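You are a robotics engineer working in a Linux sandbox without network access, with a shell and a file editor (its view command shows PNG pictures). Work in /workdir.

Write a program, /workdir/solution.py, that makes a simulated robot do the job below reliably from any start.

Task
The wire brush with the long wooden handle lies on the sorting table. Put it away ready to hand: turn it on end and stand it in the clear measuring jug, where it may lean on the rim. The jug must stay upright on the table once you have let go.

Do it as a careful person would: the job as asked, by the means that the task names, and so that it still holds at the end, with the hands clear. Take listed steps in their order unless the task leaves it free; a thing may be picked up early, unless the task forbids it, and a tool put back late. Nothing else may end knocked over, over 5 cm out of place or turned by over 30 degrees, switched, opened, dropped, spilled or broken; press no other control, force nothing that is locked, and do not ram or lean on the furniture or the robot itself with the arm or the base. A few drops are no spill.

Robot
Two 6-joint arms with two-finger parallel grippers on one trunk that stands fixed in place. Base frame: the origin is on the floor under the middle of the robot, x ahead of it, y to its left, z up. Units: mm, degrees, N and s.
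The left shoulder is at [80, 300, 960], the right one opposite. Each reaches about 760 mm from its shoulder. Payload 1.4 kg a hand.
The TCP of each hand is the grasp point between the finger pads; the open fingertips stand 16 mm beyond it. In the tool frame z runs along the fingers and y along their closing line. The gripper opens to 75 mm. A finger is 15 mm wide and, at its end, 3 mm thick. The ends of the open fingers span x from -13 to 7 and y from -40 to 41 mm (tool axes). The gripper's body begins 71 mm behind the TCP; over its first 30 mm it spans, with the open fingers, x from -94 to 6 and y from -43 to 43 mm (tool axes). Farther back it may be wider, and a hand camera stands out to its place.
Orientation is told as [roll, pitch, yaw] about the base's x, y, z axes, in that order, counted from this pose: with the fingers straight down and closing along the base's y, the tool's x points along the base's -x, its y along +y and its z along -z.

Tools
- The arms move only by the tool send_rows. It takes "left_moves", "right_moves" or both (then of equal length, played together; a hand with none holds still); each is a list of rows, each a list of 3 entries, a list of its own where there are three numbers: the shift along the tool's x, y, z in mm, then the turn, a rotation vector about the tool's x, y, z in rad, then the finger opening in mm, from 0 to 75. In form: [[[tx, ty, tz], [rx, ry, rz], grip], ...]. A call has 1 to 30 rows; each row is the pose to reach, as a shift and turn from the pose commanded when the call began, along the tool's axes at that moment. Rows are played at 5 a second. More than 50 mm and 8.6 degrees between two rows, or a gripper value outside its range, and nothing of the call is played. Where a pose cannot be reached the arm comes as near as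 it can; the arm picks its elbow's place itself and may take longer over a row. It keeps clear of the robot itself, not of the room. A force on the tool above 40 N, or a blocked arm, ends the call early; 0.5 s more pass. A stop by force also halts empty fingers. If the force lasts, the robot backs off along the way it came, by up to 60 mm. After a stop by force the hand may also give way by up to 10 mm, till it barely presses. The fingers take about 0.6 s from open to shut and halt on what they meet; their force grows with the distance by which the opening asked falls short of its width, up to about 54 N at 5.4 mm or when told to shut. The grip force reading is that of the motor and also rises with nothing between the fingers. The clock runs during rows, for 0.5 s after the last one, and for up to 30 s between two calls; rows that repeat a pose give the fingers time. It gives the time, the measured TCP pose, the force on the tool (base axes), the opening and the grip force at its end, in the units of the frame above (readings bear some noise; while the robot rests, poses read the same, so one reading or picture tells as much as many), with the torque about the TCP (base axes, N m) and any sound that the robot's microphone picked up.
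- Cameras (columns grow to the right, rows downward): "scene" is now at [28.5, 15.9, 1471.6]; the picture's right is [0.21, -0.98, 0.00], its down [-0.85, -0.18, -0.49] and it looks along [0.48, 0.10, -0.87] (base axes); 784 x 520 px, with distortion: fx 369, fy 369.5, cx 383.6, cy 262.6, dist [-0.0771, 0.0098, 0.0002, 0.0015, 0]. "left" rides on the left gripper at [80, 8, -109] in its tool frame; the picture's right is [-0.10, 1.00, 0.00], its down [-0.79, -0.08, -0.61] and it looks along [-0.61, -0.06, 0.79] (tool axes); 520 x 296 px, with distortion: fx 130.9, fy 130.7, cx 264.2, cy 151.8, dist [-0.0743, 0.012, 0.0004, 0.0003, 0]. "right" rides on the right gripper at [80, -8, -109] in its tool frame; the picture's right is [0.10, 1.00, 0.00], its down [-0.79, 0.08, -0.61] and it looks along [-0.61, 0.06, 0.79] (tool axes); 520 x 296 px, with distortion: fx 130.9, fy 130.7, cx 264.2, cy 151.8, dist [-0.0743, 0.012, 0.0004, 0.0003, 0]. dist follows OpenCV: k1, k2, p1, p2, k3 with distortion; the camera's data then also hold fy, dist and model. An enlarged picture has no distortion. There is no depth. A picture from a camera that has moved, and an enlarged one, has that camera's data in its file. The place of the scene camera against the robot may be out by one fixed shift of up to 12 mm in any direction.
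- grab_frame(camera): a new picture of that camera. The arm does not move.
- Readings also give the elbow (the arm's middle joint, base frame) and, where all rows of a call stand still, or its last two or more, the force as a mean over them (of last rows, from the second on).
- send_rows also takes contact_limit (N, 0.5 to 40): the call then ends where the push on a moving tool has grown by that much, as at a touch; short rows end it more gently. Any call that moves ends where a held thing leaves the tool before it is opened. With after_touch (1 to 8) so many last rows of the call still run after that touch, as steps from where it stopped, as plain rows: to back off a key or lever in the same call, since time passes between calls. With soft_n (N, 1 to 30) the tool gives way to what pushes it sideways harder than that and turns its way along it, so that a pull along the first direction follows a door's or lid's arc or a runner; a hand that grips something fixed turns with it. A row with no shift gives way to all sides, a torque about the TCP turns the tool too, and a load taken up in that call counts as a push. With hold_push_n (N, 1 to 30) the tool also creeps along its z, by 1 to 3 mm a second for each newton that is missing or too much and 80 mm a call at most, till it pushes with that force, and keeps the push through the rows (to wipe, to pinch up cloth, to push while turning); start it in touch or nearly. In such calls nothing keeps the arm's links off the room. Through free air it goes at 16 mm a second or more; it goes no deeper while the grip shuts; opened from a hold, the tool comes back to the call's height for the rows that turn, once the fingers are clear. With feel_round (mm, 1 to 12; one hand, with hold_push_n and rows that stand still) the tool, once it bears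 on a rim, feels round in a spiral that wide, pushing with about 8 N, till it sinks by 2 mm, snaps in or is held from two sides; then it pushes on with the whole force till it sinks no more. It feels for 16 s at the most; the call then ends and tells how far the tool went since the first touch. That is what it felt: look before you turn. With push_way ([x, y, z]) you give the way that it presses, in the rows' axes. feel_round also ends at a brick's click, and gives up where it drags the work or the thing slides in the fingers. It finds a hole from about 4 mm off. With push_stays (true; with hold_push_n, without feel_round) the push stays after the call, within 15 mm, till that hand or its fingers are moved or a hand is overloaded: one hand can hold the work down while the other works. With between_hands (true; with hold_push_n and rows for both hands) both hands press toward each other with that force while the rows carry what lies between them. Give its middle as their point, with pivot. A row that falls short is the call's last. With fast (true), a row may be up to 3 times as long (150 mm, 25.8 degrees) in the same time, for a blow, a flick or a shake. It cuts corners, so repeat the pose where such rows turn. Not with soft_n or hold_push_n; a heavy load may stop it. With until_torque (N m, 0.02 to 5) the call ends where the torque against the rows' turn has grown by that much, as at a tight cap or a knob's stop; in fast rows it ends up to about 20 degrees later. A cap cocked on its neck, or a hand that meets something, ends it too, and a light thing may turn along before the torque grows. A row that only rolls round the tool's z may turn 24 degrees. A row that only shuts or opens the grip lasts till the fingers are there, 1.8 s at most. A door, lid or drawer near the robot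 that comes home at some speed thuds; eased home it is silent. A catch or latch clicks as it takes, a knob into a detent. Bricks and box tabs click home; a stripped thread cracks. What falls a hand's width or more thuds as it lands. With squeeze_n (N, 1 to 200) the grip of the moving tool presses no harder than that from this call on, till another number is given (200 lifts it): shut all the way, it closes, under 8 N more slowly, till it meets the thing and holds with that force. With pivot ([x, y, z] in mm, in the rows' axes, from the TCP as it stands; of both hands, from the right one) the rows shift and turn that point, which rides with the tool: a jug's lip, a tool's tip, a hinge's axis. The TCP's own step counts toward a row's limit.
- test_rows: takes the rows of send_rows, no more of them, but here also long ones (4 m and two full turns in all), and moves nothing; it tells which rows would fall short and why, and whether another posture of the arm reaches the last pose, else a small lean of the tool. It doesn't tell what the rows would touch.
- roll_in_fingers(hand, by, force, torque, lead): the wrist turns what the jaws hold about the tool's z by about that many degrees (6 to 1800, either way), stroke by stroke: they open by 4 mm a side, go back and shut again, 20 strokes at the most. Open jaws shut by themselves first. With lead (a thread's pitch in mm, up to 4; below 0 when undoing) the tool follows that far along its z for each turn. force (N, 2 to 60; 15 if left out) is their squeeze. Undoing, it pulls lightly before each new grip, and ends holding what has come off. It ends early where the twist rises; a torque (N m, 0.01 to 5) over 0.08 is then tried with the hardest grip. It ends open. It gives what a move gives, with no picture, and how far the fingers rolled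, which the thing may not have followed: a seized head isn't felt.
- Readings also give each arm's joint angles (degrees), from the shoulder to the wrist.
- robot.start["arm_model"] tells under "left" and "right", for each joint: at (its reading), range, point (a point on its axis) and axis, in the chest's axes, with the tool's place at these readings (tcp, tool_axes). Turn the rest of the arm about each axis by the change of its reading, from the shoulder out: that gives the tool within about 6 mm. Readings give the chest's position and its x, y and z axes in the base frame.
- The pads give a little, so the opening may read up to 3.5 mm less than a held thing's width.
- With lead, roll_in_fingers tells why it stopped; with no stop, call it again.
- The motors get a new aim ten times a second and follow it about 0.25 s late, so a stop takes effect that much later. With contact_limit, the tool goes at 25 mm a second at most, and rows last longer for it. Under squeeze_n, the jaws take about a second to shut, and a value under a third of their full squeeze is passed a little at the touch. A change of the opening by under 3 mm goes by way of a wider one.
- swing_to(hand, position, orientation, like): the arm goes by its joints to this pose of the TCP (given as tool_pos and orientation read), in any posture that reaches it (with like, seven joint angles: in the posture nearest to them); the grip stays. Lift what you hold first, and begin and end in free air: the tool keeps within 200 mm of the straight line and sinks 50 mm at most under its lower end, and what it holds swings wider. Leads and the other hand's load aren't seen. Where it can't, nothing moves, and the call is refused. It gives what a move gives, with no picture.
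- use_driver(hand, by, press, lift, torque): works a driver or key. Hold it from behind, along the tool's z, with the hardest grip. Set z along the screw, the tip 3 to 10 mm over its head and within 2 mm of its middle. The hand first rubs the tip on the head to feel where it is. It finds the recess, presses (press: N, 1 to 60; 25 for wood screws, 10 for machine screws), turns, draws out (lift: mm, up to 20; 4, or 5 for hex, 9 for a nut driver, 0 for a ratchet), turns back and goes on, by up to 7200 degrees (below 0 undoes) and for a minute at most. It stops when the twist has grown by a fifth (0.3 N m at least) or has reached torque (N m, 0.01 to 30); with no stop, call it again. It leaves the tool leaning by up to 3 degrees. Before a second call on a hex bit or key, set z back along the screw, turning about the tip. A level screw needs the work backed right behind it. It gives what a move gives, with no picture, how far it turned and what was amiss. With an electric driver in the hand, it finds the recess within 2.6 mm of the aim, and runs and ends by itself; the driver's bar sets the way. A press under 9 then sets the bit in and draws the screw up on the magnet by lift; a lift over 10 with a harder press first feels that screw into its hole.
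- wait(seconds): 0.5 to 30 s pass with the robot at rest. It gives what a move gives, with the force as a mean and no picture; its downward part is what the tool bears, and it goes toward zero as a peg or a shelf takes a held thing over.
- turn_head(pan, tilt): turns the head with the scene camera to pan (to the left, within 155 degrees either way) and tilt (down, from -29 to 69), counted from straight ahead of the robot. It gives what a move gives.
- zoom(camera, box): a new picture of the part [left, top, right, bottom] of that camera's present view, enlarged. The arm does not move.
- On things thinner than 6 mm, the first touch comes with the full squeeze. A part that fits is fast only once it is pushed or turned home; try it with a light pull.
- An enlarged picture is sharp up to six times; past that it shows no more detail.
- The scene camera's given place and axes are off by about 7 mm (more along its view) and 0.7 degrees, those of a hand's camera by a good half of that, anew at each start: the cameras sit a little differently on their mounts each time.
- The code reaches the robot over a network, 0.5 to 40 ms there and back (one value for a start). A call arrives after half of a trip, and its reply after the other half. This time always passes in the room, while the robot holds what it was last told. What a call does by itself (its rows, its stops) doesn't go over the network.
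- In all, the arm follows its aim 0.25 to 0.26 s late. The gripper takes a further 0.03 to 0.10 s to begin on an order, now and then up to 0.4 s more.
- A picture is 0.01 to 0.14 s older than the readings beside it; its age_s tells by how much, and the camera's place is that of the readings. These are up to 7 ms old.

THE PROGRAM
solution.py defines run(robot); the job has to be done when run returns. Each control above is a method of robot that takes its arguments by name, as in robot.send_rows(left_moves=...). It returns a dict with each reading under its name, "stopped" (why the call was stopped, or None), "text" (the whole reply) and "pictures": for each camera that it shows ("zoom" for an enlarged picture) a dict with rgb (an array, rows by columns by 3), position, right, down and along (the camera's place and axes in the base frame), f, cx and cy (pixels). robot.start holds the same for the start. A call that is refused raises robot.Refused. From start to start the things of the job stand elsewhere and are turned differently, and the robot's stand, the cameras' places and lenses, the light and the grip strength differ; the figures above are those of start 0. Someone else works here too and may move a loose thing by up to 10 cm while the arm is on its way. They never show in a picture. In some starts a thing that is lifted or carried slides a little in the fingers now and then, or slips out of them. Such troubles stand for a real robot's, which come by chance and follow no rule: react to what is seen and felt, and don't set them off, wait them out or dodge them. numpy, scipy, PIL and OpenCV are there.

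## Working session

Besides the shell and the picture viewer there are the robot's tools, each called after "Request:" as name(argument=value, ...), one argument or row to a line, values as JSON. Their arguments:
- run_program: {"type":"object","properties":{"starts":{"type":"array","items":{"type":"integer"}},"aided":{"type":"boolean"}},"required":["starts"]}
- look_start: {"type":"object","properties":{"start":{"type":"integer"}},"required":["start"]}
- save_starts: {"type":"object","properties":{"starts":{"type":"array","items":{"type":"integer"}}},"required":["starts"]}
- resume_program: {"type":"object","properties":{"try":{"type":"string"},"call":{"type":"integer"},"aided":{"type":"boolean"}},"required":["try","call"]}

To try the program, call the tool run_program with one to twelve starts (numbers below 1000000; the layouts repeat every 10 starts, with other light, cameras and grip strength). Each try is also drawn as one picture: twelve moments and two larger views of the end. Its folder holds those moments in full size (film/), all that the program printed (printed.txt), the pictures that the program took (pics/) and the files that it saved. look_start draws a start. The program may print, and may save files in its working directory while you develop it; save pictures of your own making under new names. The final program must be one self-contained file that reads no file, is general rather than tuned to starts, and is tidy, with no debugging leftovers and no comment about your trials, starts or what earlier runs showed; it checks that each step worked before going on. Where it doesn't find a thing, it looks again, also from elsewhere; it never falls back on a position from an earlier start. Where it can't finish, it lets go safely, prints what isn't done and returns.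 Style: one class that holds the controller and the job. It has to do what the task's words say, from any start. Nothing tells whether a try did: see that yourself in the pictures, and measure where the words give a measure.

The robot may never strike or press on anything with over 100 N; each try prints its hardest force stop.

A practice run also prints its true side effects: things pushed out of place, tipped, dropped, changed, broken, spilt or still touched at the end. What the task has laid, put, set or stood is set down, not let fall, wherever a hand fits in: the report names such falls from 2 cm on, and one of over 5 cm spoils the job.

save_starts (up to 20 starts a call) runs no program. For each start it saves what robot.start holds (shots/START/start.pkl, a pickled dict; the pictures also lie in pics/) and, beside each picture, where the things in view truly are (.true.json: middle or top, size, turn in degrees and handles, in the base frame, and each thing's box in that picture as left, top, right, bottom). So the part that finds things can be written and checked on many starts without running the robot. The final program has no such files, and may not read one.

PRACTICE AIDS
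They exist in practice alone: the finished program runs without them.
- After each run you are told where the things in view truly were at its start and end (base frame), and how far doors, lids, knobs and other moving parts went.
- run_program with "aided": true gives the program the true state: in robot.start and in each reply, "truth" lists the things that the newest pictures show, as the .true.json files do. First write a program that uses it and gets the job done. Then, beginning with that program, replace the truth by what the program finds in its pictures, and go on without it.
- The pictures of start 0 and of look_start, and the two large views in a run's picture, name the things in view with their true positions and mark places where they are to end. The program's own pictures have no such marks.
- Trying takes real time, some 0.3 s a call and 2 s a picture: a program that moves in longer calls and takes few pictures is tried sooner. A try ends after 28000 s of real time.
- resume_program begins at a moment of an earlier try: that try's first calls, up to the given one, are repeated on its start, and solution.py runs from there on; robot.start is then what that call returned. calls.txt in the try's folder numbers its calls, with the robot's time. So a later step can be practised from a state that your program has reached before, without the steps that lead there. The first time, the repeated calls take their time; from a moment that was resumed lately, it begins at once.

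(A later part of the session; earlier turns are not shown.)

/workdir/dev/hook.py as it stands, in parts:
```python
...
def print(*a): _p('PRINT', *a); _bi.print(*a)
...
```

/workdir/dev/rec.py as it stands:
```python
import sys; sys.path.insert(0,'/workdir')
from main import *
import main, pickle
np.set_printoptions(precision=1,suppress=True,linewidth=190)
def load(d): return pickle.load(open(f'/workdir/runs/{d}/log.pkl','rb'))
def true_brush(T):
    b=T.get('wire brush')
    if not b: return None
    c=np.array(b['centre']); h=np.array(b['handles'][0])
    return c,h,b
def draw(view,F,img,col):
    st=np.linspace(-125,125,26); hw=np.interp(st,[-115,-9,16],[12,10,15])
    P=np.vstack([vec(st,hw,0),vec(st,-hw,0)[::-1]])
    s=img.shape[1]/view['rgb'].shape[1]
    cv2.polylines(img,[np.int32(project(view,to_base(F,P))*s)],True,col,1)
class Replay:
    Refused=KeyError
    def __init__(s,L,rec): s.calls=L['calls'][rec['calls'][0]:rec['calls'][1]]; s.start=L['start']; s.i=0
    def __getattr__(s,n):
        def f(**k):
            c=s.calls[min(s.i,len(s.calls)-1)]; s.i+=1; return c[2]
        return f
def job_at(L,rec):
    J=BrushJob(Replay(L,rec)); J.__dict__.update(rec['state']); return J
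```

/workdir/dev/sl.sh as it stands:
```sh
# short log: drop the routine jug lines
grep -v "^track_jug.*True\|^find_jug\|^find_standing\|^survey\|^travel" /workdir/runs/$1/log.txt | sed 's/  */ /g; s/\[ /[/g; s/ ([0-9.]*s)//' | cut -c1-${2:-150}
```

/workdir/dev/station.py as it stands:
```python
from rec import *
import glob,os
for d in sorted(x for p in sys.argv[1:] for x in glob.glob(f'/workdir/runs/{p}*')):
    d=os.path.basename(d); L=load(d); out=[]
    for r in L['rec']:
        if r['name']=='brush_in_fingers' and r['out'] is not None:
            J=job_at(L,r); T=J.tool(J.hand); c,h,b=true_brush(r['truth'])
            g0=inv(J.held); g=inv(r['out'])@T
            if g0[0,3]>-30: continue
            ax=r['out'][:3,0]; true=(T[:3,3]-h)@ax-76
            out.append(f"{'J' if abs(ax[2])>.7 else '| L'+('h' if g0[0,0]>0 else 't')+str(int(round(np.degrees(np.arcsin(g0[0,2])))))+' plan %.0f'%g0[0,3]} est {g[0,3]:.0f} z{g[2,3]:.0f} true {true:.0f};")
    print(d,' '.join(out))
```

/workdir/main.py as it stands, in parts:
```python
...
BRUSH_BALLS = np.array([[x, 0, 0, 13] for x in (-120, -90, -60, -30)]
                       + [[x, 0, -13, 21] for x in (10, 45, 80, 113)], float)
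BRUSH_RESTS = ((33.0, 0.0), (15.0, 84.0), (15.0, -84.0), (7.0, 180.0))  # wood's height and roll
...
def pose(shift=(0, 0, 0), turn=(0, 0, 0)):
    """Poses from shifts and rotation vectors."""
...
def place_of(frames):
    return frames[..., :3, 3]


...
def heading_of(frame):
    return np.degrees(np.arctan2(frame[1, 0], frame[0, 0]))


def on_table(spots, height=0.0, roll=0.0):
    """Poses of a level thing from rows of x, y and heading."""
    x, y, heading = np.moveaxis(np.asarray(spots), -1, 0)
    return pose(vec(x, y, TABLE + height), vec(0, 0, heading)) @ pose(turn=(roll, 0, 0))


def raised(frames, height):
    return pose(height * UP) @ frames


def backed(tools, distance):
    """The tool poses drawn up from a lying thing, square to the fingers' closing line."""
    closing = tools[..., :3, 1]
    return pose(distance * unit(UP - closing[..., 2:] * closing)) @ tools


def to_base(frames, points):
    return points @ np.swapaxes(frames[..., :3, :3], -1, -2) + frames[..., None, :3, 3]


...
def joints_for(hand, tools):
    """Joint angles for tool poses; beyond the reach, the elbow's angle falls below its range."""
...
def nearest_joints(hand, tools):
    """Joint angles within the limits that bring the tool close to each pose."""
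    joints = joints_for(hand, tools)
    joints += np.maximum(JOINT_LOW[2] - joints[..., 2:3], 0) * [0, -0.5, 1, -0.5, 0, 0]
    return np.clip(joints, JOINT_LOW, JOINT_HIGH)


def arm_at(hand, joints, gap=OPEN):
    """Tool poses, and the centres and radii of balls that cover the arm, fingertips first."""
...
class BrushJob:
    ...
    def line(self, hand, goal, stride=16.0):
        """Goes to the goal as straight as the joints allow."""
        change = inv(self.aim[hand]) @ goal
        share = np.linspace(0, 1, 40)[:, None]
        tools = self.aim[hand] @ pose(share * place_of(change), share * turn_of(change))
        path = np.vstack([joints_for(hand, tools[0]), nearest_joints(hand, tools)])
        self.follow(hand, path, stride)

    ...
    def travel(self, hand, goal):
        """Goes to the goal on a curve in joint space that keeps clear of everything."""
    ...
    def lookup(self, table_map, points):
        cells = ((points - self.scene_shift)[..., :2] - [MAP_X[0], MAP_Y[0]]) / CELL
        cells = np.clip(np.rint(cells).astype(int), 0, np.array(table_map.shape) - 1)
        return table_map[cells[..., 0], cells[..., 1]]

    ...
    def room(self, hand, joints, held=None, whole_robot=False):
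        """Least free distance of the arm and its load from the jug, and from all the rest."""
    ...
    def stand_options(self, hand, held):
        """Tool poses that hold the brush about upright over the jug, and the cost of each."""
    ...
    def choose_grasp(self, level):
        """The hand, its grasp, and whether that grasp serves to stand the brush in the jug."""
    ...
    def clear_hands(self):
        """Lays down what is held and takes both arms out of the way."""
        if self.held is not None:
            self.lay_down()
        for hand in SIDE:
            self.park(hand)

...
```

Request:
run_program(
  starts=[50,51,52,53,54,55,156,57,148,159,103,127],
  aided=true,
)

```text
start 50: the program ran to its end; ended at 127 s after 80 calls; force stops 0; side effects: none; picture: runs/014_start50/film.png
truly, at the start (base frame, mm): wire brush middle [711.0, -139.0, 740.0], turned -5.0 degrees; measuring jug middle [493.0, -4.0, 792.0], turned 86.0 degrees; buckle middle [419.0, 491.0, 744.0], turned -90.0 degrees; buckle middle [490.0, 486.0, 745.0], turned 72.0 degrees; buckle middle [383.0, 525.0, 751.0], turned -37.0 degrees; buckle middle [447.0, 525.0, 754.0], turned -46.0 degrees; buckle middle [323.0, 531.0, 740.0], turned -49.0 degrees; buckle middle [529.0, 524.0, 745.0], turned 98.0 degrees; buckle middle [355.0, 566.0, 762.0], turned 111.0 degrees; buckle middle [570.0, 494.0, 739.0], turned 106.0 degrees; buckle middle [492.0, 553.0, 752.0], turned 17.0 degrees; buckle middle [419.0, 613.0, 775.0], turned 80.0 degrees; buckle middle [598.0, 528.0, 745.0], turned 173.0 degrees; buckle middle [548.0, 570.0, 746.0], turned 158.0 degrees; buckle middle [322.0, 604.0, 757.0], turned 17.0 degrees; buckle middle [472.0, 609.0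, 769.0], turned -75.0 degrees
truly, at the end (base frame, mm): wire brush middle [498.0, 19.0, 853.0], turned -99.0 degrees; measuring jug middle [493.0, -4.0, 792.0], turned 86.0 degrees; buckle middle [351.0, 569.0, 756.0], turned 110.0 degrees; buckle middle [323.0, 530.0, 738.0], turned -49.0 degrees; buckle middle [385.0, 521.0, 747.0], turned -41.0 degrees; buckle middle [321.0, 606.0, 755.0], turned 22.0 degrees; buckle middle [361.0, 618.0, 761.0], turned 58.0 degrees; buckle middle [324.0, 647.0, 763.0], turned -29.0 degrees; buckle middle [420.0, 608.0, 769.0], turned 83.0 degrees; buckle middle [425.0, 491.0, 737.0], turned -88.0 degrees; buckle middle [446.0, 525.0, 752.0], turned -47.0 degrees; buckle middle [381.0, 662.0, 773.0], turned 11.0 degrees; buckle middle [249.0, 640.0, 742.0], turned -135.0 degrees; buckle middle [327.0, 694.0, 779.0], turned -137.0 degrees; buckle middle [286.0, 691.0, 766.0], turned 179.0 degrees; buckle middle [473.0, 611.0, 765.0], turned -77.0 degrees
Done: the brush stands in the upright jug.

start 51: the program ran to its end; ended at 68 s after 45 calls; force stops 0; side effects: none; picture: runs/014_start51/film.png
truly, at the start (base frame, mm): wire brush middle [555.0, -162.0, 740.0], turned 51.0 degrees; measuring jug middle [442.0, -48.0, 792.0], turned -36.0 degrees; buckle middle [419.0, 421.0, 744.0], turned -90.0 degrees; buckle middle [383.0, 454.0, 751.0], turned -37.0 degrees; buckle middle [490.0, 415.0, 745.0], turned 72.0 degrees; buckle middle [447.0, 454.0, 754.0], turned -46.0 degrees; buckle middle [323.0, 460.0, 740.0], turned -49.0 degrees; buckle middle [355.0, 495.0, 762.0], turned 111.0 degrees; buckle middle [492.0, 482.0, 752.0], turned 17.0 degrees; buckle middle [529.0, 453.0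, 745.0], turned 98.0 degrees; buckle middle [422.0, 512.0, 746.0], turned 57.0 degrees; buckle middle [570.0, 423.0, 739.0], turned 106.0 degrees; buckle middle [419.0, 542.0, 775.0], turned 80.0 degrees; buckle middle [322.0, 534.0, 757.0], turned 17.0 degrees; buckle middle [362.0, 549.0, 773.0], turned 43.0 degrees; buckle middle [472.0, 538.0, 769.0], turned -75.0 degrees
truly, at the end (base frame, mm): wire brush middle [453.0, -68.0, 854.0], turned 123.0 degrees; measuring jug middle [442.0, -48.0, 792.0], turned -36.0 degrees; buckle middle [362.0, 549.0, 773.0], turned 43.0 degrees; buckle middle [332.0, 620.0, 791.0], turned -129.0 degrees; buckle middle [355.0, 495.0, 762.0], turned 111.0 degrees; buckle middle [322.0, 534.0, 757.0], turned 17.0 degrees; buckle middle [322.0, 578.0, 767.0], turned -32.0 degrees; buckle middle [382.0, 590.0, 784.0], turned 6.0 degrees; buckle middle [286.0, 621.0, 772.0], turned 179.0 degrees; buckle middle [419.0, 542.0, 775.0], turned 80.0 degrees; buckle middle [323.0, 460.0, 740.0], turned -49.0 degrees; buckle middle [249.0, 570.0, 746.0], turned -134.0 degrees; buckle middle [383.0, 454.0, 751.0], turned -37.0 degrees; buckle middle [350.0, 665.0, 800.0], turned 155.0 degrees; buckle middle [431.0, 615.0, 790.0], turned -70.0 degrees; buckle middle [401.0, 553.0, 750.0], turned 126.0 degrees
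Done: the brush stands in the upright jug.

start 52: the program ran to its end; ended at 73 s after 48 calls; force stops 0; side effects: none; picture: runs/014_start52/film.png
truly, at the start (base frame, mm): wire brush middle [613.0, -255.0, 740.0], turned 58.0 degrees; measuring jug middle [372.0, -33.0, 792.0], turned -167.0 degrees; buckle middle [419.0, 421.0, 744.0], turned -90.0 degrees; buckle middle [383.0, 454.0, 751.0], turned -37.0 degrees; buckle middle [490.0, 415.0, 745.0], turned 72.0 degrees; buckle middle [447.0, 454.0, 754.0], turned -46.0 degrees; buckle middle [323.0, 460.0, 740.0], turned -49.0 degrees; buckle middle [355.0, 495.0, 762.0], turned 111.0 degrees; buckle middle [492.0, 482.0, 752.0], turned 17.0 degrees; buckle middle [529.0, 453.0, 745.0], turned 98.0 degrees; buckle middle [422.0, 512.0, 746.0], turned 57.0 degrees; buckle middle [570.0, 423.0, 739.0], turned 106.0 degrees; buckle middle [419.0, 542.0, 775.0], turned 80.0 degrees; buckle middle [322.0, 534.0, 757.0], turned 17.0 degrees; buckle middle [362.0, 549.0, 773.0], turned 43.0 degrees; buckle middle [472.0, 538.0, 769.0], turned -75.0 degrees
truly, at the end (base frame, mm): wire brush middle [388.0, -23.0, 856.0], turned -133.0 degrees; measuring jug middle [372.0, -33.0, 792.0], turned -167.0 degrees; buckle middle [362.0, 549.0, 773.0], turned 43.0 degrees; buckle middle [355.0, 495.0, 762.0], turned 111.0 degrees; buckle middle [332.0, 620.0, 791.0], turned -129.0 degrees; buckle middle [322.0, 534.0, 757.0], turned 17.0 degrees; buckle middle [322.0, 578.0, 767.0], turned -32.0 degrees; buckle middle [382.0, 590.0, 784.0], turned 6.0 degrees; buckle middle [286.0, 621.0, 772.0], turned 179.0 degrees; buckle middle [323.0, 460.0, 740.0], turned -49.0 degrees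; buckle middle [419.0, 542.0, 775.0], turned 80.0 degrees; buckle middle [249.0, 570.0, 746.0], turned -134.0 degrees; buckle middle [383.0, 454.0, 751.0], turned -37.0 degrees; buckle middle [350.0, 665.0, 800.0], turned 155.0 degrees; buckle middle [401.0, 553.0, 750.0], turned 126.0 degrees; buckle middle [431.0, 615.0, 790.0], turned -70.0 degrees
Done: the brush stands in the upright jug.

start 53: the program ran to its end; ended at 139 s after 85 calls; force stops 0; side effects: none; picture: runs/014_start53/film.png
truly, at the start (base frame, mm): wire brush middle [471.0, -171.0, 740.0], turned -41.0 degrees; measuring jug middle [348.0, 105.0, 792.0], turned 114.0 degrees; buckle middle [419.0, 486.0, 745.0], turned 72.0 degrees; buckle middle [348.0, 491.0, 744.0], turned -90.0 degrees; buckle middle [376.0, 525.0, 754.0], turned -46.0 degrees; buckle middle [499.0, 494.0, 739.0], turned 106.0 degrees; buckle middle [458.0, 524.0, 745.0], turned 98.0 degrees; buckle middle [313.0, 525.0, 751.0], turned -37.0 degrees; buckle middle [421.0, 553.0, 752.0], turned 17.0 degrees; buckle middle [527.0, 528.0, 745.0], turned 173.0 degrees; buckle middle [252.0, 531.0, 740.0], turned -49.0 degrees; buckle middle [477.0, 570.0, 746.0], turned 158.0 degrees; buckle middle [284.0, 566.0, 762.0], turned 111.0 degrees; buckle middle [351.0, 583.0, 746.0], turned 57.0 degrees; buckle middle [401.0, 609.0, 769.0], turned -75.0 degrees; buckle middle [458.0, 598.0, 755.0], turned -111.0 degrees
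truly, at the end (base frame, mm): wire brush middle [318.0, 74.0, 855.0], turned 23.0 degrees; measuring jug middle [348.0, 105.0, 792.0], turned 114.0 degrees; buckle middle [284.0, 566.0, 762.0], turned 111.0 degrees; buckle middle [313.0, 525.0, 751.0], turned -37.0 degrees; buckle middle [291.0, 620.0, 773.0], turned 43.0 degrees; buckle middle [348.0, 491.0, 744.0], turned -90.0 degrees; buckle middle [348.0, 613.0, 775.0], turned 80.0 degrees; buckle middle [376.0, 525.0, 754.0], turned -46.0 degrees; buckle middle [252.0, 531.0, 740.0], turned -49.0 degrees; buckle middle [251.0, 604.0, 757.0], turned 17.0 degrees; buckle middle [311.0, 661.0, 784.0], turned 6.0 degrees; buckle middle [351.0, 583.0, 746.0], turned 57.0 degrees; buckle middle [401.0, 609.0, 769.0], turned -75.0 degrees; buckle middle [282.0, 591.0, 736.0], turned 53.0 degrees; buckle middle [252.0, 649.0, 767.0], turned -32.0 degrees; buckle middle [330.0, 624.0, 750.0], turned 126.0 degrees
Setback: the brush is no longer where it was.
Done: the brush stands in the upright jug.

start 54: the program ran to its end; ended at 109 s after 67 calls; force stops 0; side effects: none; picture: runs/014_start54/film.png
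truly, at the start (base frame, mm): wire brush middle [610.0, -91.0, 740.0], turned -138.0 degrees; measuring jug middle [441.0, 99.0, 792.0], turned 121.0 degrees; buckle middle [419.0, 491.0, 744.0], turned -90.0 degrees; buckle middle [490.0, 486.0, 745.0], turned 72.0 degrees; buckle middle [383.0, 525.0, 751.0], turned -37.0 degrees; buckle middle [447.0, 525.0, 754.0], turned -46.0 degrees; buckle middle [323.0, 531.0, 740.0], turned -49.0 degrees; buckle middle [529.0, 524.0, 745.0], turned 98.0 degrees; buckle middle [355.0, 566.0, 762.0], turned 111.0 degrees; buckle middle [570.0, 494.0, 739.0], turned 106.0 degrees; buckle middle [492.0, 553.0, 752.0], turned 17.0 degrees; buckle middle [422.0, 583.0, 746.0], turned 57.0 degrees; buckle middle [419.0, 613.0, 775.0], turned 80.0 degrees; buckle middle [598.0, 528.0, 745.0], turned 173.0 degrees; buckle middle [322.0, 604.0, 757.0], turned 17.0 degrees; buckle middle [548.0, 570.0, 746.0], turned 158.0 degrees
truly, at the end (base frame, mm): wire brush middle [463.0, 87.0, 856.0], turned 149.0 degrees; measuring jug middle [441.0, 99.0, 792.0], turned 121.0 degrees; buckle middle [351.0, 569.0, 756.0], turned 109.0 degrees; buckle middle [322.0, 530.0, 738.0], turned -50.0 degrees; buckle middle [386.0, 521.0, 747.0], turned -42.0 degrees; buckle middle [322.0, 606.0, 755.0], turned 22.0 degrees; buckle middle [360.0, 619.0, 762.0], turned 57.0 degrees; buckle middle [323.0, 648.0, 763.0], turned -28.0 degrees; buckle middle [424.0, 492.0, 738.0], turned -89.0 degrees; buckle middle [420.0, 609.0, 769.0], turned 80.0 degrees; buckle middle [446.0, 525.0, 752.0], turned -47.0 degrees; buckle middle [382.0, 662.0, 775.0], turned 9.0 degrees; buckle middle [249.0, 640.0, 742.0], turned -135.0 degrees; buckle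 middle [328.0, 694.0, 779.0], turned -138.0 degrees; buckle middle [285.0, 691.0, 766.0], turned 175.0 degrees; buckle middle [474.0, 611.0, 764.0], turned -80.0 degrees
Done: the brush stands in the upright jug.

start 55: the program ran to its end; ended at 90 s after 57 calls; force stops 0; side effects: none; picture: runs/014_start55/film.png
truly, at the start (base frame, mm): wire brush middle [660.0, -163.0, 740.0], turned -2.0 degrees; measuring jug middle [432.0, 10.0, 792.0], turned 161.0 degrees; buckle middle [419.0, 491.0, 744.0], turned -90.0 degrees; buckle middle [490.0, 486.0, 745.0], turned 72.0 degrees; buckle middle [383.0, 525.0, 751.0], turned -37.0 degrees; buckle middle [447.0, 525.0, 754.0], turned -46.0 degrees; buckle middle [323.0, 531.0, 740.0], turned -49.0 degrees; buckle middle [529.0, 524.0, 745.0], turned 98.0 degrees; buckle middle [570.0, 494.0, 739.0], turned 106.0 degrees; buckle middle [355.0, 566.0, 762.0], turned 111.0 degrees; buckle middle [492.0, 553.0, 752.0], turned 17.0 degrees; buckle middle [598.0, 528.0, 745.0], turned 173.0 degrees; buckle middle [419.0, 613.0, 775.0], turned 80.0 degrees; buckle middle [548.0, 570.0, 746.0], turned 158.0 degrees; buckle middle [322.0, 604.0, 757.0], turned 17.0 degrees; buckle middle [472.0, 609.0, 769.0], turned -75.0 degrees
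truly, at the end (base frame, mm): wire brush middle [487.0, 0.0, 845.0], turned 156.0 degrees; measuring jug middle [433.0, 10.0, 792.0], turned 160.0 degrees; buckle middle [355.0, 566.0, 762.0], turned 111.0 degrees; buckle middle [323.0, 531.0, 740.0], turned -49.0 degrees; buckle middle [383.0, 525.0, 751.0], turned -37.0 degrees; buckle middle [322.0, 604.0, 757.0], turned 17.0 degrees; buckle middle [362.0, 620.0, 773.0], turned 43.0 degrees; buckle middle [419.0, 491.0, 744.0], turned -90.0 degrees; buckle middle [322.0, 649.0, 767.0], turned -32.0 degrees; buckle middle [419.0, 613.0, 775.0], turned 80.0 degrees; buckle middle [447.0, 525.0, 754.0], turned -46.0 degrees; buckle middle [382.0, 661.0, 784.0], turned 6.0 degrees; buckle middle [332.0, 691.0, 791.0], turned -129.0 degrees; buckle middle [249.0, 641.0, 746.0], turned -134.0 degrees; buckle middle [422.0, 583.0, 746.0], turned 57.0 degrees; buckle middle [401.0, 624.0, 750.0], turned 126.0 degrees
Setback: the brush is no longer where it was.
Done: the brush stands in the upright jug.

start 156: the program ran to its end; ended at 146 s after 91 calls; force stops 0; side effects: none; picture: runs/014_start156/film.png
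truly, at the start (base frame, mm): wire brush middle [571.0, -167.0, 740.0], turned -162.0 degrees; measuring jug middle [564.0, 152.0, 792.0], turned 42.0 degrees
truly, at the end (base frame, mm): wire brush middle [513.0, 137.0, 853.0], turned -3.0 degrees; measuring jug middle [564.0, 152.0, 792.0], turned 42.0 degrees
Setback: the brush slipped out of the fingers.
Done: the brush stands in the upright jug.

start 57: the program ran to its end; ended at 114 s after 72 calls; force stops 0; side effects: none; picture: runs/014_start57/film.png
truly, at the start (base frame, mm): wire brush middle [604.0, 14.0, 740.0], turned 150.0 degrees; measuring jug middle [503.0, -71.0, 792.0], turned 133.0 degrees; buckle middle [419.0, 562.0, 744.0], turned -90.0 degrees; buckle middle [490.0, 556.0, 745.0], turned 72.0 degrees; buckle middle [383.0, 596.0, 751.0], turned -37.0 degrees; buckle middle [447.0, 595.0, 754.0], turned -46.0 degrees; buckle middle [323.0, 601.0, 740.0], turned -49.0 degrees; buckle middle [570.0, 564.0, 739.0], turned 106.0 degrees; buckle middle [529.0, 595.0, 745.0], turned 98.0 degrees; buckle middle [492.0, 624.0, 752.0], turned 17.0 degrees; buckle middle [355.0, 637.0, 762.0], turned 111.0 degrees; buckle middle [598.0, 598.0, 745.0], turned 173.0 degrees; buckle middle [548.0, 640.0, 746.0], turned 158.0 degrees; buckle middle [419.0, 684.0, 775.0], turned 80.0 degrees; buckle middle [322.0, 675.0, 757.0], turned 17.0 degrees; buckle middle [472.0, 679.0, 769.0], turned -75.0 degrees
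truly, at the end (base frame, mm): wire brush middle [521.0, -89.0, 856.0], turned 101.0 degrees; measuring jug middle [503.0, -71.0, 792.0], turned 133.0 degrees; buckle middle [384.0, 593.0, 748.0], turned -37.0 degrees; buckle middle [323.0, 601.0, 738.0], turned -50.0 degrees; buckle middle [351.0, 640.0, 756.0], turned 108.0 degrees; buckle middle [424.0, 562.0, 737.0], turned -86.0 degrees; buckle middle [446.0, 596.0, 752.0], turned -47.0 degrees; buckle middle [321.0, 676.0, 755.0], turned 23.0 degrees; buckle middle [360.0, 690.0, 762.0], turned 56.0 degrees; buckle middle [419.0, 679.0, 769.0], turned 80.0 degrees; buckle middle [490.0, 559.0, 740.0], turned 64.0 degrees; buckle middle [323.0, 719.0, 763.0], turned -28.0 degrees; buckle middle [382.0, 732.0, 775.0], turned 11.0 degrees; buckle middle [491.0, 621.0, 747.0], turned 26.0 degrees; buckle middle [249.0, 711.0, 742.0], turned -135.0 degrees; buckle middle [474.0, 682.0, 764.0], turned -81.0 degrees
Done: the brush stands in the upright jug.

start 148: the program ran to its end; ended at 89 s after 58 calls; force stops 0; side effects: none; picture: runs/014_start148/film.png
truly, at the start (base frame, mm): wire brush middle [536.0, -183.0, 740.0], turned 92.0 degrees; measuring jug middle [525.0, 168.0, 792.0], turned -142.0 degrees
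truly, at the end (base frame, mm): wire brush middle [538.0, 188.0, 856.0], turned -113.0 degrees; measuring jug middle [525.0, 168.0, 792.0], turned -142.0 degrees
Setback: the brush is no longer where it was.
Done: the brush stands in the upright jug.

start 159: the program ran to its end; ended at 121 s after 71 calls; force stops 0; side effects: none; picture: runs/014_start159/film.png
truly, at the start (base frame, mm): wire brush middle [646.0, -1.0, 740.0], turned 150.0 degrees; measuring jug middle [511.0, -87.0, 792.0], turned -71.0 degrees; buckle middle [384.0, 527.0, 744.0], turned -90.0 degrees; buckle middle [455.0, 521.0, 745.0], turned 72.0 degrees; buckle middle [411.0, 560.0, 754.0], turned -46.0 degrees; buckle middle [348.0, 560.0, 751.0], turned -37.0 degrees; buckle middle [534.0, 529.0, 739.0], turned 106.0 degrees; buckle middle [494.0, 559.0, 745.0], turned 98.0 degrees; buckle middle [456.0, 588.0, 752.0], turned 17.0 degrees; buckle middle [287.0, 566.0, 740.0], turned -49.0 degrees; buckle middle [320.0, 601.0, 762.0], turned 111.0 degrees; buckle middle [562.0, 563.0, 745.0], turned 173.0 degrees; buckle middle [512.0, 605.0, 746.0], turned 158.0 degrees; buckle middle [437.0, 644.0, 769.0], turned -75.0 degrees; buckle middle [383.0, 648.0, 775.0], turned 80.0 degrees; buckle middle [317.0, 626.0, 736.0], turned 53.0 degrees
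truly, at the end (base frame, mm): wire brush middle [494.0, -34.0, 851.0], turned -67.0 degrees; measuring jug middle [511.0, -87.0, 792.0], turned -71.0 degrees; buckle middle [350.0, 557.0, 747.0], turned -41.0 degrees; buckle middle [316.0, 604.0, 756.0], turned 109.0 degrees; buckle middle [287.0, 565.0, 738.0], turned -52.0 degrees; buckle middle [389.0, 527.0, 737.0], turned -87.0 degrees; buckle middle [411.0, 560.0, 752.0], turned -47.0 degrees; buckle middle [286.0, 641.0, 755.0], turned 23.0 degrees; buckle middle [325.0, 655.0, 761.0], turned 56.0 degrees; buckle middle [384.0, 644.0, 769.0], turned 81.0 degrees; buckle middle [455.0, 523.0, 740.0], turned 63.0 degrees; buckle middle [288.0, 683.0, 763.0], turned -30.0 degrees; buckle middle [346.0, 697.0, 775.0], turned 12.0 degrees; buckle middle [456.0, 586.0, 747.0], turned 26.0 degrees; buckle middle [438.0, 647.0, 764.0], turned -81.0 degrees; buckle middle [214.0, 676.0, 742.0], turned -135.0 degrees
Done: the brush stands in the upright jug.

start 103: the program ran to its end; ended at 78 s after 51 calls; force stops 0; side effects: none; picture: runs/014_start103/film.png
truly, at the start (base frame, mm): wire brush middle [471.0, -171.0, 740.0], turned -41.0 degrees; measuring jug middle [348.0, 105.0, 792.0], turned 114.0 degrees; buckle middle [419.0, 486.0, 745.0], turned 72.0 degrees; buckle middle [348.0, 491.0, 744.0], turned -90.0 degrees; buckle middle [376.0, 525.0, 754.0], turned -46.0 degrees; buckle middle [499.0, 494.0, 739.0], turned 106.0 degrees; buckle middle [458.0, 524.0, 745.0], turned 98.0 degrees; buckle middle [313.0, 525.0, 751.0], turned -37.0 degrees; buckle middle [421.0, 553.0, 752.0], turned 17.0 degrees; buckle middle [527.0, 528.0, 745.0], turned 173.0 degrees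; buckle middle [477.0, 570.0, 746.0], turned 158.0 degrees; buckle middle [284.0, 566.0, 762.0], turned 111.0 degrees; buckle middle [401.0, 609.0, 769.0], turned -75.0 degrees; buckle middle [458.0, 598.0, 755.0], turned -111.0 degrees; buckle middle [348.0, 613.0, 775.0], turned 80.0 degrees; buckle middle [512.0, 595.0, 745.0], turned 17.0 degrees
truly, at the end (base frame, mm): wire brush middle [315.0, 81.0, 855.0], turned 17.0 degrees; measuring jug middle [348.0, 105.0, 792.0], turned 114.0 degrees; buckle middle [284.0, 566.0, 762.0], turned 111.0 degrees; buckle middle [313.0, 525.0, 751.0], turned -37.0 degrees; buckle middle [291.0, 620.0, 773.0], turned 43.0 degrees; buckle middle [348.0, 491.0, 744.0], turned -90.0 degrees; buckle middle [348.0, 613.0, 775.0], turned 80.0 degrees; buckle middle [376.0, 525.0, 754.0], turned -46.0 degrees; buckle middle [252.0, 531.0, 740.0], turned -49.0 degrees; buckle middle [251.0, 604.0, 757.0], turned 17.0 degrees; buckle middle [311.0, 661.0, 784.0], turned 6.0 degrees; buckle middle [351.0, 583.0, 746.0], turned 57.0 degrees; buckle middle [401.0, 609.0, 769.0], turned -75.0 degrees; buckle middle [282.0, 591.0, 736.0], turned 53.0 degrees; buckle middle [252.0, 649.0, 767.0], turned -32.0 degrees; buckle middle [330.0, 624.0, 750.0], turned 126.0 degrees
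Done: the brush stands in the upright jug.

start 127: the program ran to its end; ended at 144 s after 87 calls; force stops 0; side effects: none; picture: runs/014_start127/film.png
truly, at the start (base frame, mm): wire brush middle [604.0, 14.0, 740.0], turned 150.0 degrees; measuring jug middle [503.0, -71.0, 792.0], turned 133.0 degrees; buckle middle [419.0, 562.0, 744.0], turned -90.0 degrees; buckle middle [490.0, 556.0, 745.0], turned 72.0 degrees; buckle middle [383.0, 596.0, 751.0], turned -37.0 degrees; buckle middle [447.0, 595.0, 754.0], turned -46.0 degrees; buckle middle [323.0, 601.0, 740.0], turned -49.0 degrees; buckle middle [570.0, 564.0, 739.0], turned 106.0 degrees; buckle middle [529.0, 595.0, 745.0], turned 98.0 degrees; buckle middle [492.0, 624.0, 752.0], turned 17.0 degrees; buckle middle [355.0, 637.0, 762.0], turned 111.0 degrees; buckle middle [598.0, 598.0, 745.0], turned 173.0 degrees; buckle middle [548.0, 640.0, 746.0], turned 158.0 degrees; buckle middle [419.0, 684.0, 775.0], turned 80.0 degrees; buckle middle [322.0, 675.0, 757.0], turned 17.0 degrees; buckle middle [472.0, 679.0, 769.0], turned -75.0 degrees
truly, at the end (base frame, mm): wire brush middle [475.0, -87.0, 852.0], turned -2.0 degrees; measuring jug middle [503.0, -71.0, 792.0], turned 133.0 degrees; buckle middle [383.0, 596.0, 751.0], turned -37.0 degrees; buckle middle [323.0, 601.0, 740.0], turned -49.0 degrees; buckle middle [355.0, 637.0, 762.0], turned 111.0 degrees; buckle middle [419.0, 562.0, 744.0], turned -90.0 degrees; buckle middle [447.0, 595.0, 754.0], turned -46.0 degrees; buckle middle [322.0, 675.0, 757.0], turned 17.0 degrees; buckle middle [362.0, 691.0, 773.0], turned 43.0 degrees; buckle middle [419.0, 684.0, 775.0], turned 80.0 degrees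; buckle middle [490.0, 556.0, 745.0], turned 72.0 degrees; buckle middle [322.0, 720.0, 767.0], turned -32.0 degrees; buckle middle [382.0, 731.0, 784.0], turned 6.0 degrees; buckle middle [249.0, 711.0, 746.0], turned -134.0 degrees; buckle middle [492.0, 624.0, 752.0], turned 17.0 degrees; buckle middle [472.0, 679.0, 769.0], turned -75.0 degrees
Setback: the brush slipped out of the fingers.
Done: the brush stands in the upright jug.
```

```bash
cd /workdir && sh dev/sl.sh 014_start55 130 | tail -9; sh dev/sl.sh 014_start53 150 | grep -v "^ #\|brush_below\|in_fingers" | sed 's/ h \[[^]]*\]//g';  sh dev/sl.sh 014_start127 150 | grep -B1 -A0 "slipped"| cut -c1-110; sh dev/sl.sh 014_start156 150 | grep -B1 -A0 "slipped" | cut -c1-110; cd dev; python -W ignore station.py 014
```

```text
 #46 t73.2 r n3 [437 10 929] F[-1 0 1] g20.0 BRUSH [439 10 857] y-41 t89 z723 
 #47 t74.3 r n3 [439 12 929] F[-1 0 3] g20.0 BRUSH [441 13 857] y-2 t90 z723 
 #48 t75.4 r n3 [439 14 929] F[0 0 5] g20.0 BRUSH [443 17 857] y30 t91 z723 
 #49 t76.5 r n3 [438 13 930] F[-3 -1 -1] g20.0 BRUSH [441 16 857] y29 t91 z723 
 #50 t78.3 r n4 [438 13 928] F[0 0 0] g72.2 BRUSH [456 23 856] y-155 t88 z722 
 #51 t80.6 r n9 [440 -18 964] F[1 0 -2] g72.2 BRUSH [472 20 855] y-176 t90 z722 
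 #52 t82.9 r n9 [440 -18 1078] F[-5 0 -1] g72.2 BRUSH [487 0 845] y156 t102 z718 JUG [433 10 792] y160 t0 z720 
 #53 t89.4 r n24 [290 -480 1031] F[4 -2 4] g72.2 
PRINT Done: the brush stands in the upright jug.
find_lying_brush #6 [473.5 -176.6] -42 err c [2.5 -5.6 0. ] (33.0, 0.0) [0.89, 0.59, 0.54, 0.49]
choose_grasp #6 right at [-70. 0. -6.] z [1.7 0. -9.8] x [9.8 -0. 1.7] serves True q [35.4 42. 107. 28.7 -9.7 -103. ] room [47.2 24.6]
pick
PRINT Setback: the brush is no longer where it was.
find_lying_brush #21 [476.3 -90.8] -45 err c [1.3 -2.8 0. ] (33.0, 0.0) [0.85, 0.58, 0.51, 0.51]
choose_grasp #21 right at [70. 0. -6.] z [5. 0. -8.7] x [-8.7 0. -5. ] serves False q [23.8 56. 76.8 35.6 -27.8 66.2] room [58.5 27.6]
pick
lay_down
find_lying_brush #44 [566.4 -185.9] -46 err c [3.4 -4.9 0. ] (33.0, 0.0) [0.87, 0.59, 0.59, 0.54]
choose_grasp #44 right at [-70. 0. -6.] z [3.4 0. -9.4] x [9.4 -0. 3.4] serves True q [31.1 56.9 81.3 37.3 -19.5 -103.6] room [62.8 24.5]
pick
stand_in_jug
brush_in_hand #58 err c [20.4 10.8 -15.1] [(0.99, 0.93, 0.75)] nominal err c [13.2 -0.7 -14.5]
brush_in_hand #61 err c [14.6 -5.9 -18.3] [(0.98, 0.91, 0.66)] nominal err c [13.6 5.4 -12.1]
PRINT Done: the brush stands in the upright jug.
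 #18 t31.6 l n7 [543 50 792] F[0 0 0] g0.0 BRUSH [587 23 740] y151 t0 z720 {'stopped': 'stopped in row 7 (left
PRINT Setback: the brush slipped out of the fingers.
 #40 t68.7 r n7 [551 -274 801] F[0 0 0] g0.0 BRUSH [558 -333 740] y-94 t0 z720 {'stopped': 'stopped in row 7 (
PRINT Setback: the brush slipped out of the fingers.
014_start103 | Lh10 plan -70 est -69 z-1 true -61; J est -73 z1 true -62; J est -71 z2 true -59;
014_start127 | Lh10 plan -70 est -69 z-2 true -87; J est -71 z0 true -93;
014_start148 | Lh10 plan -70 est -79 z-3 true -76; J est -75 z1 true -87; J est -73 z6 true -87;
014_start156 | Lh-8 plan -55 est -70 z5 true -62; J est -70 z9 true -64; J est -57 z14 true -63; J est -57 z17 true -63;
014_start159 | Lh20 plan -70 est -74 z-4 true -84; J est -84 z0 true -96; J est -85 z4 true -95;
014_start50 | Lt40 plan -40 est -21 z-8 true -25; | Lh20 plan -70 est -77 z-4 true -74; J est -80 z-1 true -76; J est -80 z3 true -76;
014_start51 | Lt30 plan -70 est -70 z-14 true -68; J est -66 z-16 true -75;
014_start52 | Lh30 plan -70 est -80 z-4 true -74; J est -87 z-3 true -86; J est -88 z-3 true -85;
014_start53 | Lh20 plan -70 est -74 z-5 true -61; J est -75 z-2 true -61; J est -74 z3 true -60;
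014_start54 | Lh20 plan -70 est -69 z-10 true -71; J est -64 z-5 true -75;
014_start55 | Lt40 plan -70 est -74 z-14 true -75; J est -60 z-12 true -77;
014_start57 | Lh10 plan -70 est -70 z-5 true -86; J est -70 z0 true -93; J est -69 z1 true -95; J est -68 z1 true -93;
```

```bash
cd /workdir/dev; cat > stress.py <<'E'
# kinematic dry run of the whole job with the brush moved / dropped at random
from rec import *
import time
RUN={0:'014_start50',1:'014_start51',2:'014_start52',3:'014_start103',4:'014_start54',5:'013_start165',6:'014_start156',7:'014_start57',8:'013_start178',9:'014_start159'}
class Dry(BrushJob):
    def tool(s,h): return s.aim[h]
    def gap(s,h): return 72 if s.opening[h]>0 else 20
    def play(s,h,path):
        held=s.held if h==s.hand else None
        if s.watch:
            j,r=s.room(h,path,held); s.minj=min(s.minj,j.min()); s.minr=min(s.minr,s.room(h,path)[1].min())
        s.aim[h]=s.sent[h]=arm_at(h,path[-1])[0]
    def touch_down(s,h,most): s.line(h,raised(s.aim[h],-15)); s.B=s.aim[h]@s.held; return True
def trial(L,rec,B,rest):
    J=Dry.__new__(Dry); J.__dict__.update({k:(dict(v) if isinstance(v,dict) else v) for k,v in rec['state'].items()}); J.failed=[]; J.rest=rest
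    J.reply=dict(J.reply,stopped=None); J.minj=J.minr=999; J.watch=True; log=[]
    try:
        for n in range(4):
            level=B@pose(turn=(-rest[1],0,0)); h,g,serves=J.choose_grasp(level); P=level@g; J.hand=h
            log.append(f'{h[0]}{g[0,3]:.0f}/{np.degrees(np.arcsin(g[0,2])):.0f}/{np.degrees(np.arcsin(g[2,1])):.0f} j{J.room(h,nearest_joints(h,P))[0]:.0f}')
            J.travel(h,raised(backed(P,55),95)); J.line(h,backed(P,55))
            if J.room(h,nearest_joints(h,P))[0]<0: raise RuntimeError('jug in way')
            J.line(h,P); J.held=inv(P)@B; J.taken_at=P; J.watch=False; J.line(h,backed(P,65)); J.watch=True
            if serves:
                T,c=J.stand_options(h,J.held); way=norm(joints_for(h,T)-joints_for(h,J.tool(h)),axis=-1)
                J.travel(h,raised(T[np.argmin(c+np.sqrt(way)/8)],15)); return True,log,J.minj,J.minr
            J.clear_hands(); B=J.B
        log.append('too many')
    except RuntimeError as e: log.append(str(e))
    return False,log,J.minj,J.minr
if __name__=='__main__':
  for lay in map(int,sys.argv[1]):
    L=load(RUN[lay]); rec=[r for r in L['rec'] if r['name']=='choose_grasp'][0]; J0=job_at(L,rec); B0=rec['args'][0]
    rng=np.random.default_rng(lay); ok=n=0
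    while n<int(sys.argv[2]):
        a=rng.uniform(0,7); d=rng.uniform(40,100); rest=BRUSH_RESTS[0 if n%2==0 else rng.integers(1,4)]
        spot=[B0[0,3]+d*np.cos(a),B0[1,3]+d*np.sin(a),heading_of(B0)+rng.uniform(-20,20)]
        B=on_table(spot,*rest); balls=to_base(B,BRUSH_BALLS[:,:3])
        gapj=(norm(balls[:,:2]-J0.jug[:2,3],axis=1)-52-15).min()
        if gapj<3 or J0.lookup(J0.free_map,balls).min()<10: continue
        n+=1; r=trial(L,rec,B,rest); ok+=r[0]
        if not r[0] or r[2]<8 or r[3]<3 or len(r[1])>2: print(' ',lay,np.array(spot).astype(int),rest[1],f'gap {gapj:.0f}',r[0],r[1],f'{r[2]:.0f} {r[3]:.0f}',flush=True)
    print('layout',lay,ok,'/',n,flush=True)
E
(OMP_NUM_THREADS=1 python -W ignore stress.py 01234 16 > /tmp/s1.txt 2>&1 &  OMP_NUM_THREADS=1 python -W ignore stress.py 56789 16 > /tmp/s2.txt 2>&1; wait); cat /tmp/s1.txt /tmp/s2.txt
```

```text
  0 [ 813 -138  -18] 0.0 gap 133 False ['r-100/50/25 j-9', 'jug in way'] -3 65
  0 [807 -94   2] 0.0 gap 122 True ['r-100/50/12 j5', 'l-70/20/-0 j96'] 5 15
  0 [ 672 -114  -12] 0.0 gap 4 False ['r40/50/12 j-1', 'jug in way'] 5 69
  0 [730 -80 -22] 0.0 gap 41 False ['l-100/50/0 j-36', 'jug in way'] -36 70
layout 0 13 / 16
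  1 [ 527 -121   55] 84.0 gap 38 True ['r-85/40/0 j32'] -7 18
layout 1 16 / 16
layout 2 16 / 16
layout 3 16 / 16
layout 4 16 / 16
layout 5 16 / 16
layout 6 16 / 16
  7 [512  -9 155] 84.0 gap 6 True ['l100/-40/0 j7', 'l-70/10/-0 j81'] 1 14
  7 [628 -38 150] 84.0 gap 22 False ['l100/-40/-12 j-11', 'jug in way'] -1 67
layout 7 15 / 16
layout 8 16 / 16
  9 [703 -71 164] 180.0 gap 29 False ['l100/-40/-12 j-13', 'jug in way'] -6 64
  9 [615  71 169] 0.0 gap 104 False ['l70/-20/0 j49', 'the left arm has no clear way'] 49 27
  9 [723  44 166] 84.0 gap 108 False ['l100/-40/0 j53', 'the left arm has no clear way'] 53 18
  9 [562 -27 132] 180.0 gap 12 True ['l100/-40/0 j7', 'l-70/10/-0 j48'] 6 14
  9 [678 -41 167] 0.0 gap 22 False ['l70/-40/-12 j-4', 'jug in way'] 4 75
  9 [682 -57 153] -84.0 gap 50 False ['l100/-40/0 j-4', 'jug in way'] -4 73
  9 [618 -57 136] 0.0 gap 29 False ['l100/-40/-12 j-4', 'jug in way'] 6 75
  9 [696 -73 161] 84.0 gap 16 False ['l100/-40/-12 j-27', 'jug in way'] -19 67
layout 9 9 / 16
```

```bash
cd /workdir/dev; cat > moves.py <<'E'
from rec import *
import glob,os
for d in sorted(glob.glob('/workdir/runs/0*/log.pkl'),key=lambda x:x[-9]):
    d=d.split('/')[-2]
    if d<'005': continue
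    L=load(d); last=None; out=[]; since=99
    for c in L['calls']:
        b=c[3].get('wire brush'); o=c[2]
        if 'left_finger_gap' in o: since=0 if min(o['left_finger_gap'],o['right_finger_gap'])<50 else since+1
        if not b: continue
        p=np.r_[b['centre'],b['yaw']]
        if last is not None and since>2 and p[2]<760 and last[2]<760 and norm(p[:2]-last[:2])>8: out.append(f'{last[:2].astype(int)}->{(p-last)[[0,1,3]].astype(int)}')
        last=p
    if out: print(d,' '.join(out))
E
python -W ignore moves.py | sed 's/  */ /g; s/\[ /[/g'
cat > t.py <<'E'
from stress import *
L=load(RUN[9]); rec=[r for r in L['rec'] if r['name']=='choose_grasp'][0]
old=Dry.travel
def tr(s,h,goal):
    held=s.held if h==s.hand else None
    q=np.array([joints_for(h,s.aim[h]),nearest_joints(h,goal)])
    print(h,place_of(goal),held is not None,np.array(s.room(h,q,held,True)).ravel(),q[1]); old(s,h,goal)
Dry.travel=tr
print(trial(L,rec,on_table([615,71,169],33,0),BRUSH_RESTS[0]))
print(trial(L,rec,on_table([723,44,166],15,84),BRUSH_RESTS[1]))
E
python -W ignore t.py
```

```text
005_start20 [711 -139]->[-60 -37 2] [645 -180]->[-8 -5 0]
006_start20 [711 -139]->[-56 15 0]
013_start40 [711 -139]->[-84 -32 1]
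006_start30 [261 308]->[-35 38 0]
005_start21 [555 -162]->[40 -45 0]
013_start102 [613 -255]->[-37 64 -6]
007_start22 [613 -255]->[69 3 3]
006_start22 [613 -255]->[59 0 7] [674 -255]->[36 -1 8] [710 -256]->[19 6 -1] [729 -250]->[-10 -2 3]
014_start103 [471 -171]->[-28 46 -1]
014_start53 [471 -171]->[2 54 -2] [474 -113]->[1 25 -2]
007_start34 [292 215]->[-19 -61 0]
005_start24 [610 -91]->[38 53 0] [650 -36]->[14 19 0]
014_start55 [660 -163]->[30 -78 7]
006_start26 [571 -167]->[1 67 5]
008_start46 [571 -167]->[18 -66 -3]
013_start166 [571 -167]->[76 64 1]
008_start47 [604 14]->[35 37 1]
014_start148 [536 -183]->[-29 58 -1]
006_start28 [536 -183]->[-41 41 -1]
007_start39 [550 150]->[19 -9 4] [569 141]->[-16 1 -7] [553 142]->[18 -10 5] [571 132]->[-10 0 -7] [561 132]->[16 -8 4] [577 124]->[-13 0 -6] [564 124]->[18 -11 2] [582 113]->[-13 1 -6] [569 114]->[12 -7 2] [581 107]->[-12 1 -6] [569 108]->[14 -8 3] [583 100]->[-11 1 -6] [572 101]->[13 -10 2] [585 91]->[-10 2 -5] [575 93]->[12 -9 2]
008_start49 [646 -1]->[38 -52 -1]
left [546.3  84.4 897. ] False [516.3  71.3 115.5 137.5] [-24.3  57.4  38.1  64.9   4.5 -12.5]
left [391.9 142.4 817. ] True [ 50.1 105.3  64.   69. ] [ -27.8   31.2  102.    51.4   19.5 -103.6]
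left [ 290.  480. 1030.] False [118.7 516.3  96.5 115.5] [38.  -3.6 96.5 67.1 -0.   0. ]
left [428.1 277.6 897. ] False [516.3 274.7 115.5 160.5] [ 10.4  34.2  84.9  69.7 -18.  -63.2]
left [ 506.1  -79.3 1133. ] True [131.   64.   64.   77.1] [-36.1  25.9  64.   21.  -16.8   6.3]
(True, ['l70/-20/0 j49', 'l-70/20/-0 j241'], np.float64(48.96044698410772), np.float64(24.45639860373558))
left [622.8  55.6 886. ] False [516.3  80.1 115.5 135.8] [-24.7  57.4  47.2  35.9   6.9  -8.3]
left [371.2 116.9 806. ] True [ 52.8 102.6  57.6  57. ] [ -41.9   35.3  102.5   52.1   39.  -105.4]
left [ 290.  480. 1030.] False [111.8 516.3  59.1 115.5] [38.  -3.6 96.5 67.1 -0.   0. ]
left [445.  270.6 886. ] False [516.3 258.  115.5 149.6] [  4.5  38.1  77.5  70.1  -8.2 -55.1]
left [ 517.4  -76.  1133. ] True [144.9  64.   57.6  87.4] [-32.4  23.5  76.3   1.5 -27.1   5.2]
(True, ['l100/-40/0 j53', 'l-70/10/-0 j219'], np.float64(52.296675552088146), np.float64(13.600593442901413))
```

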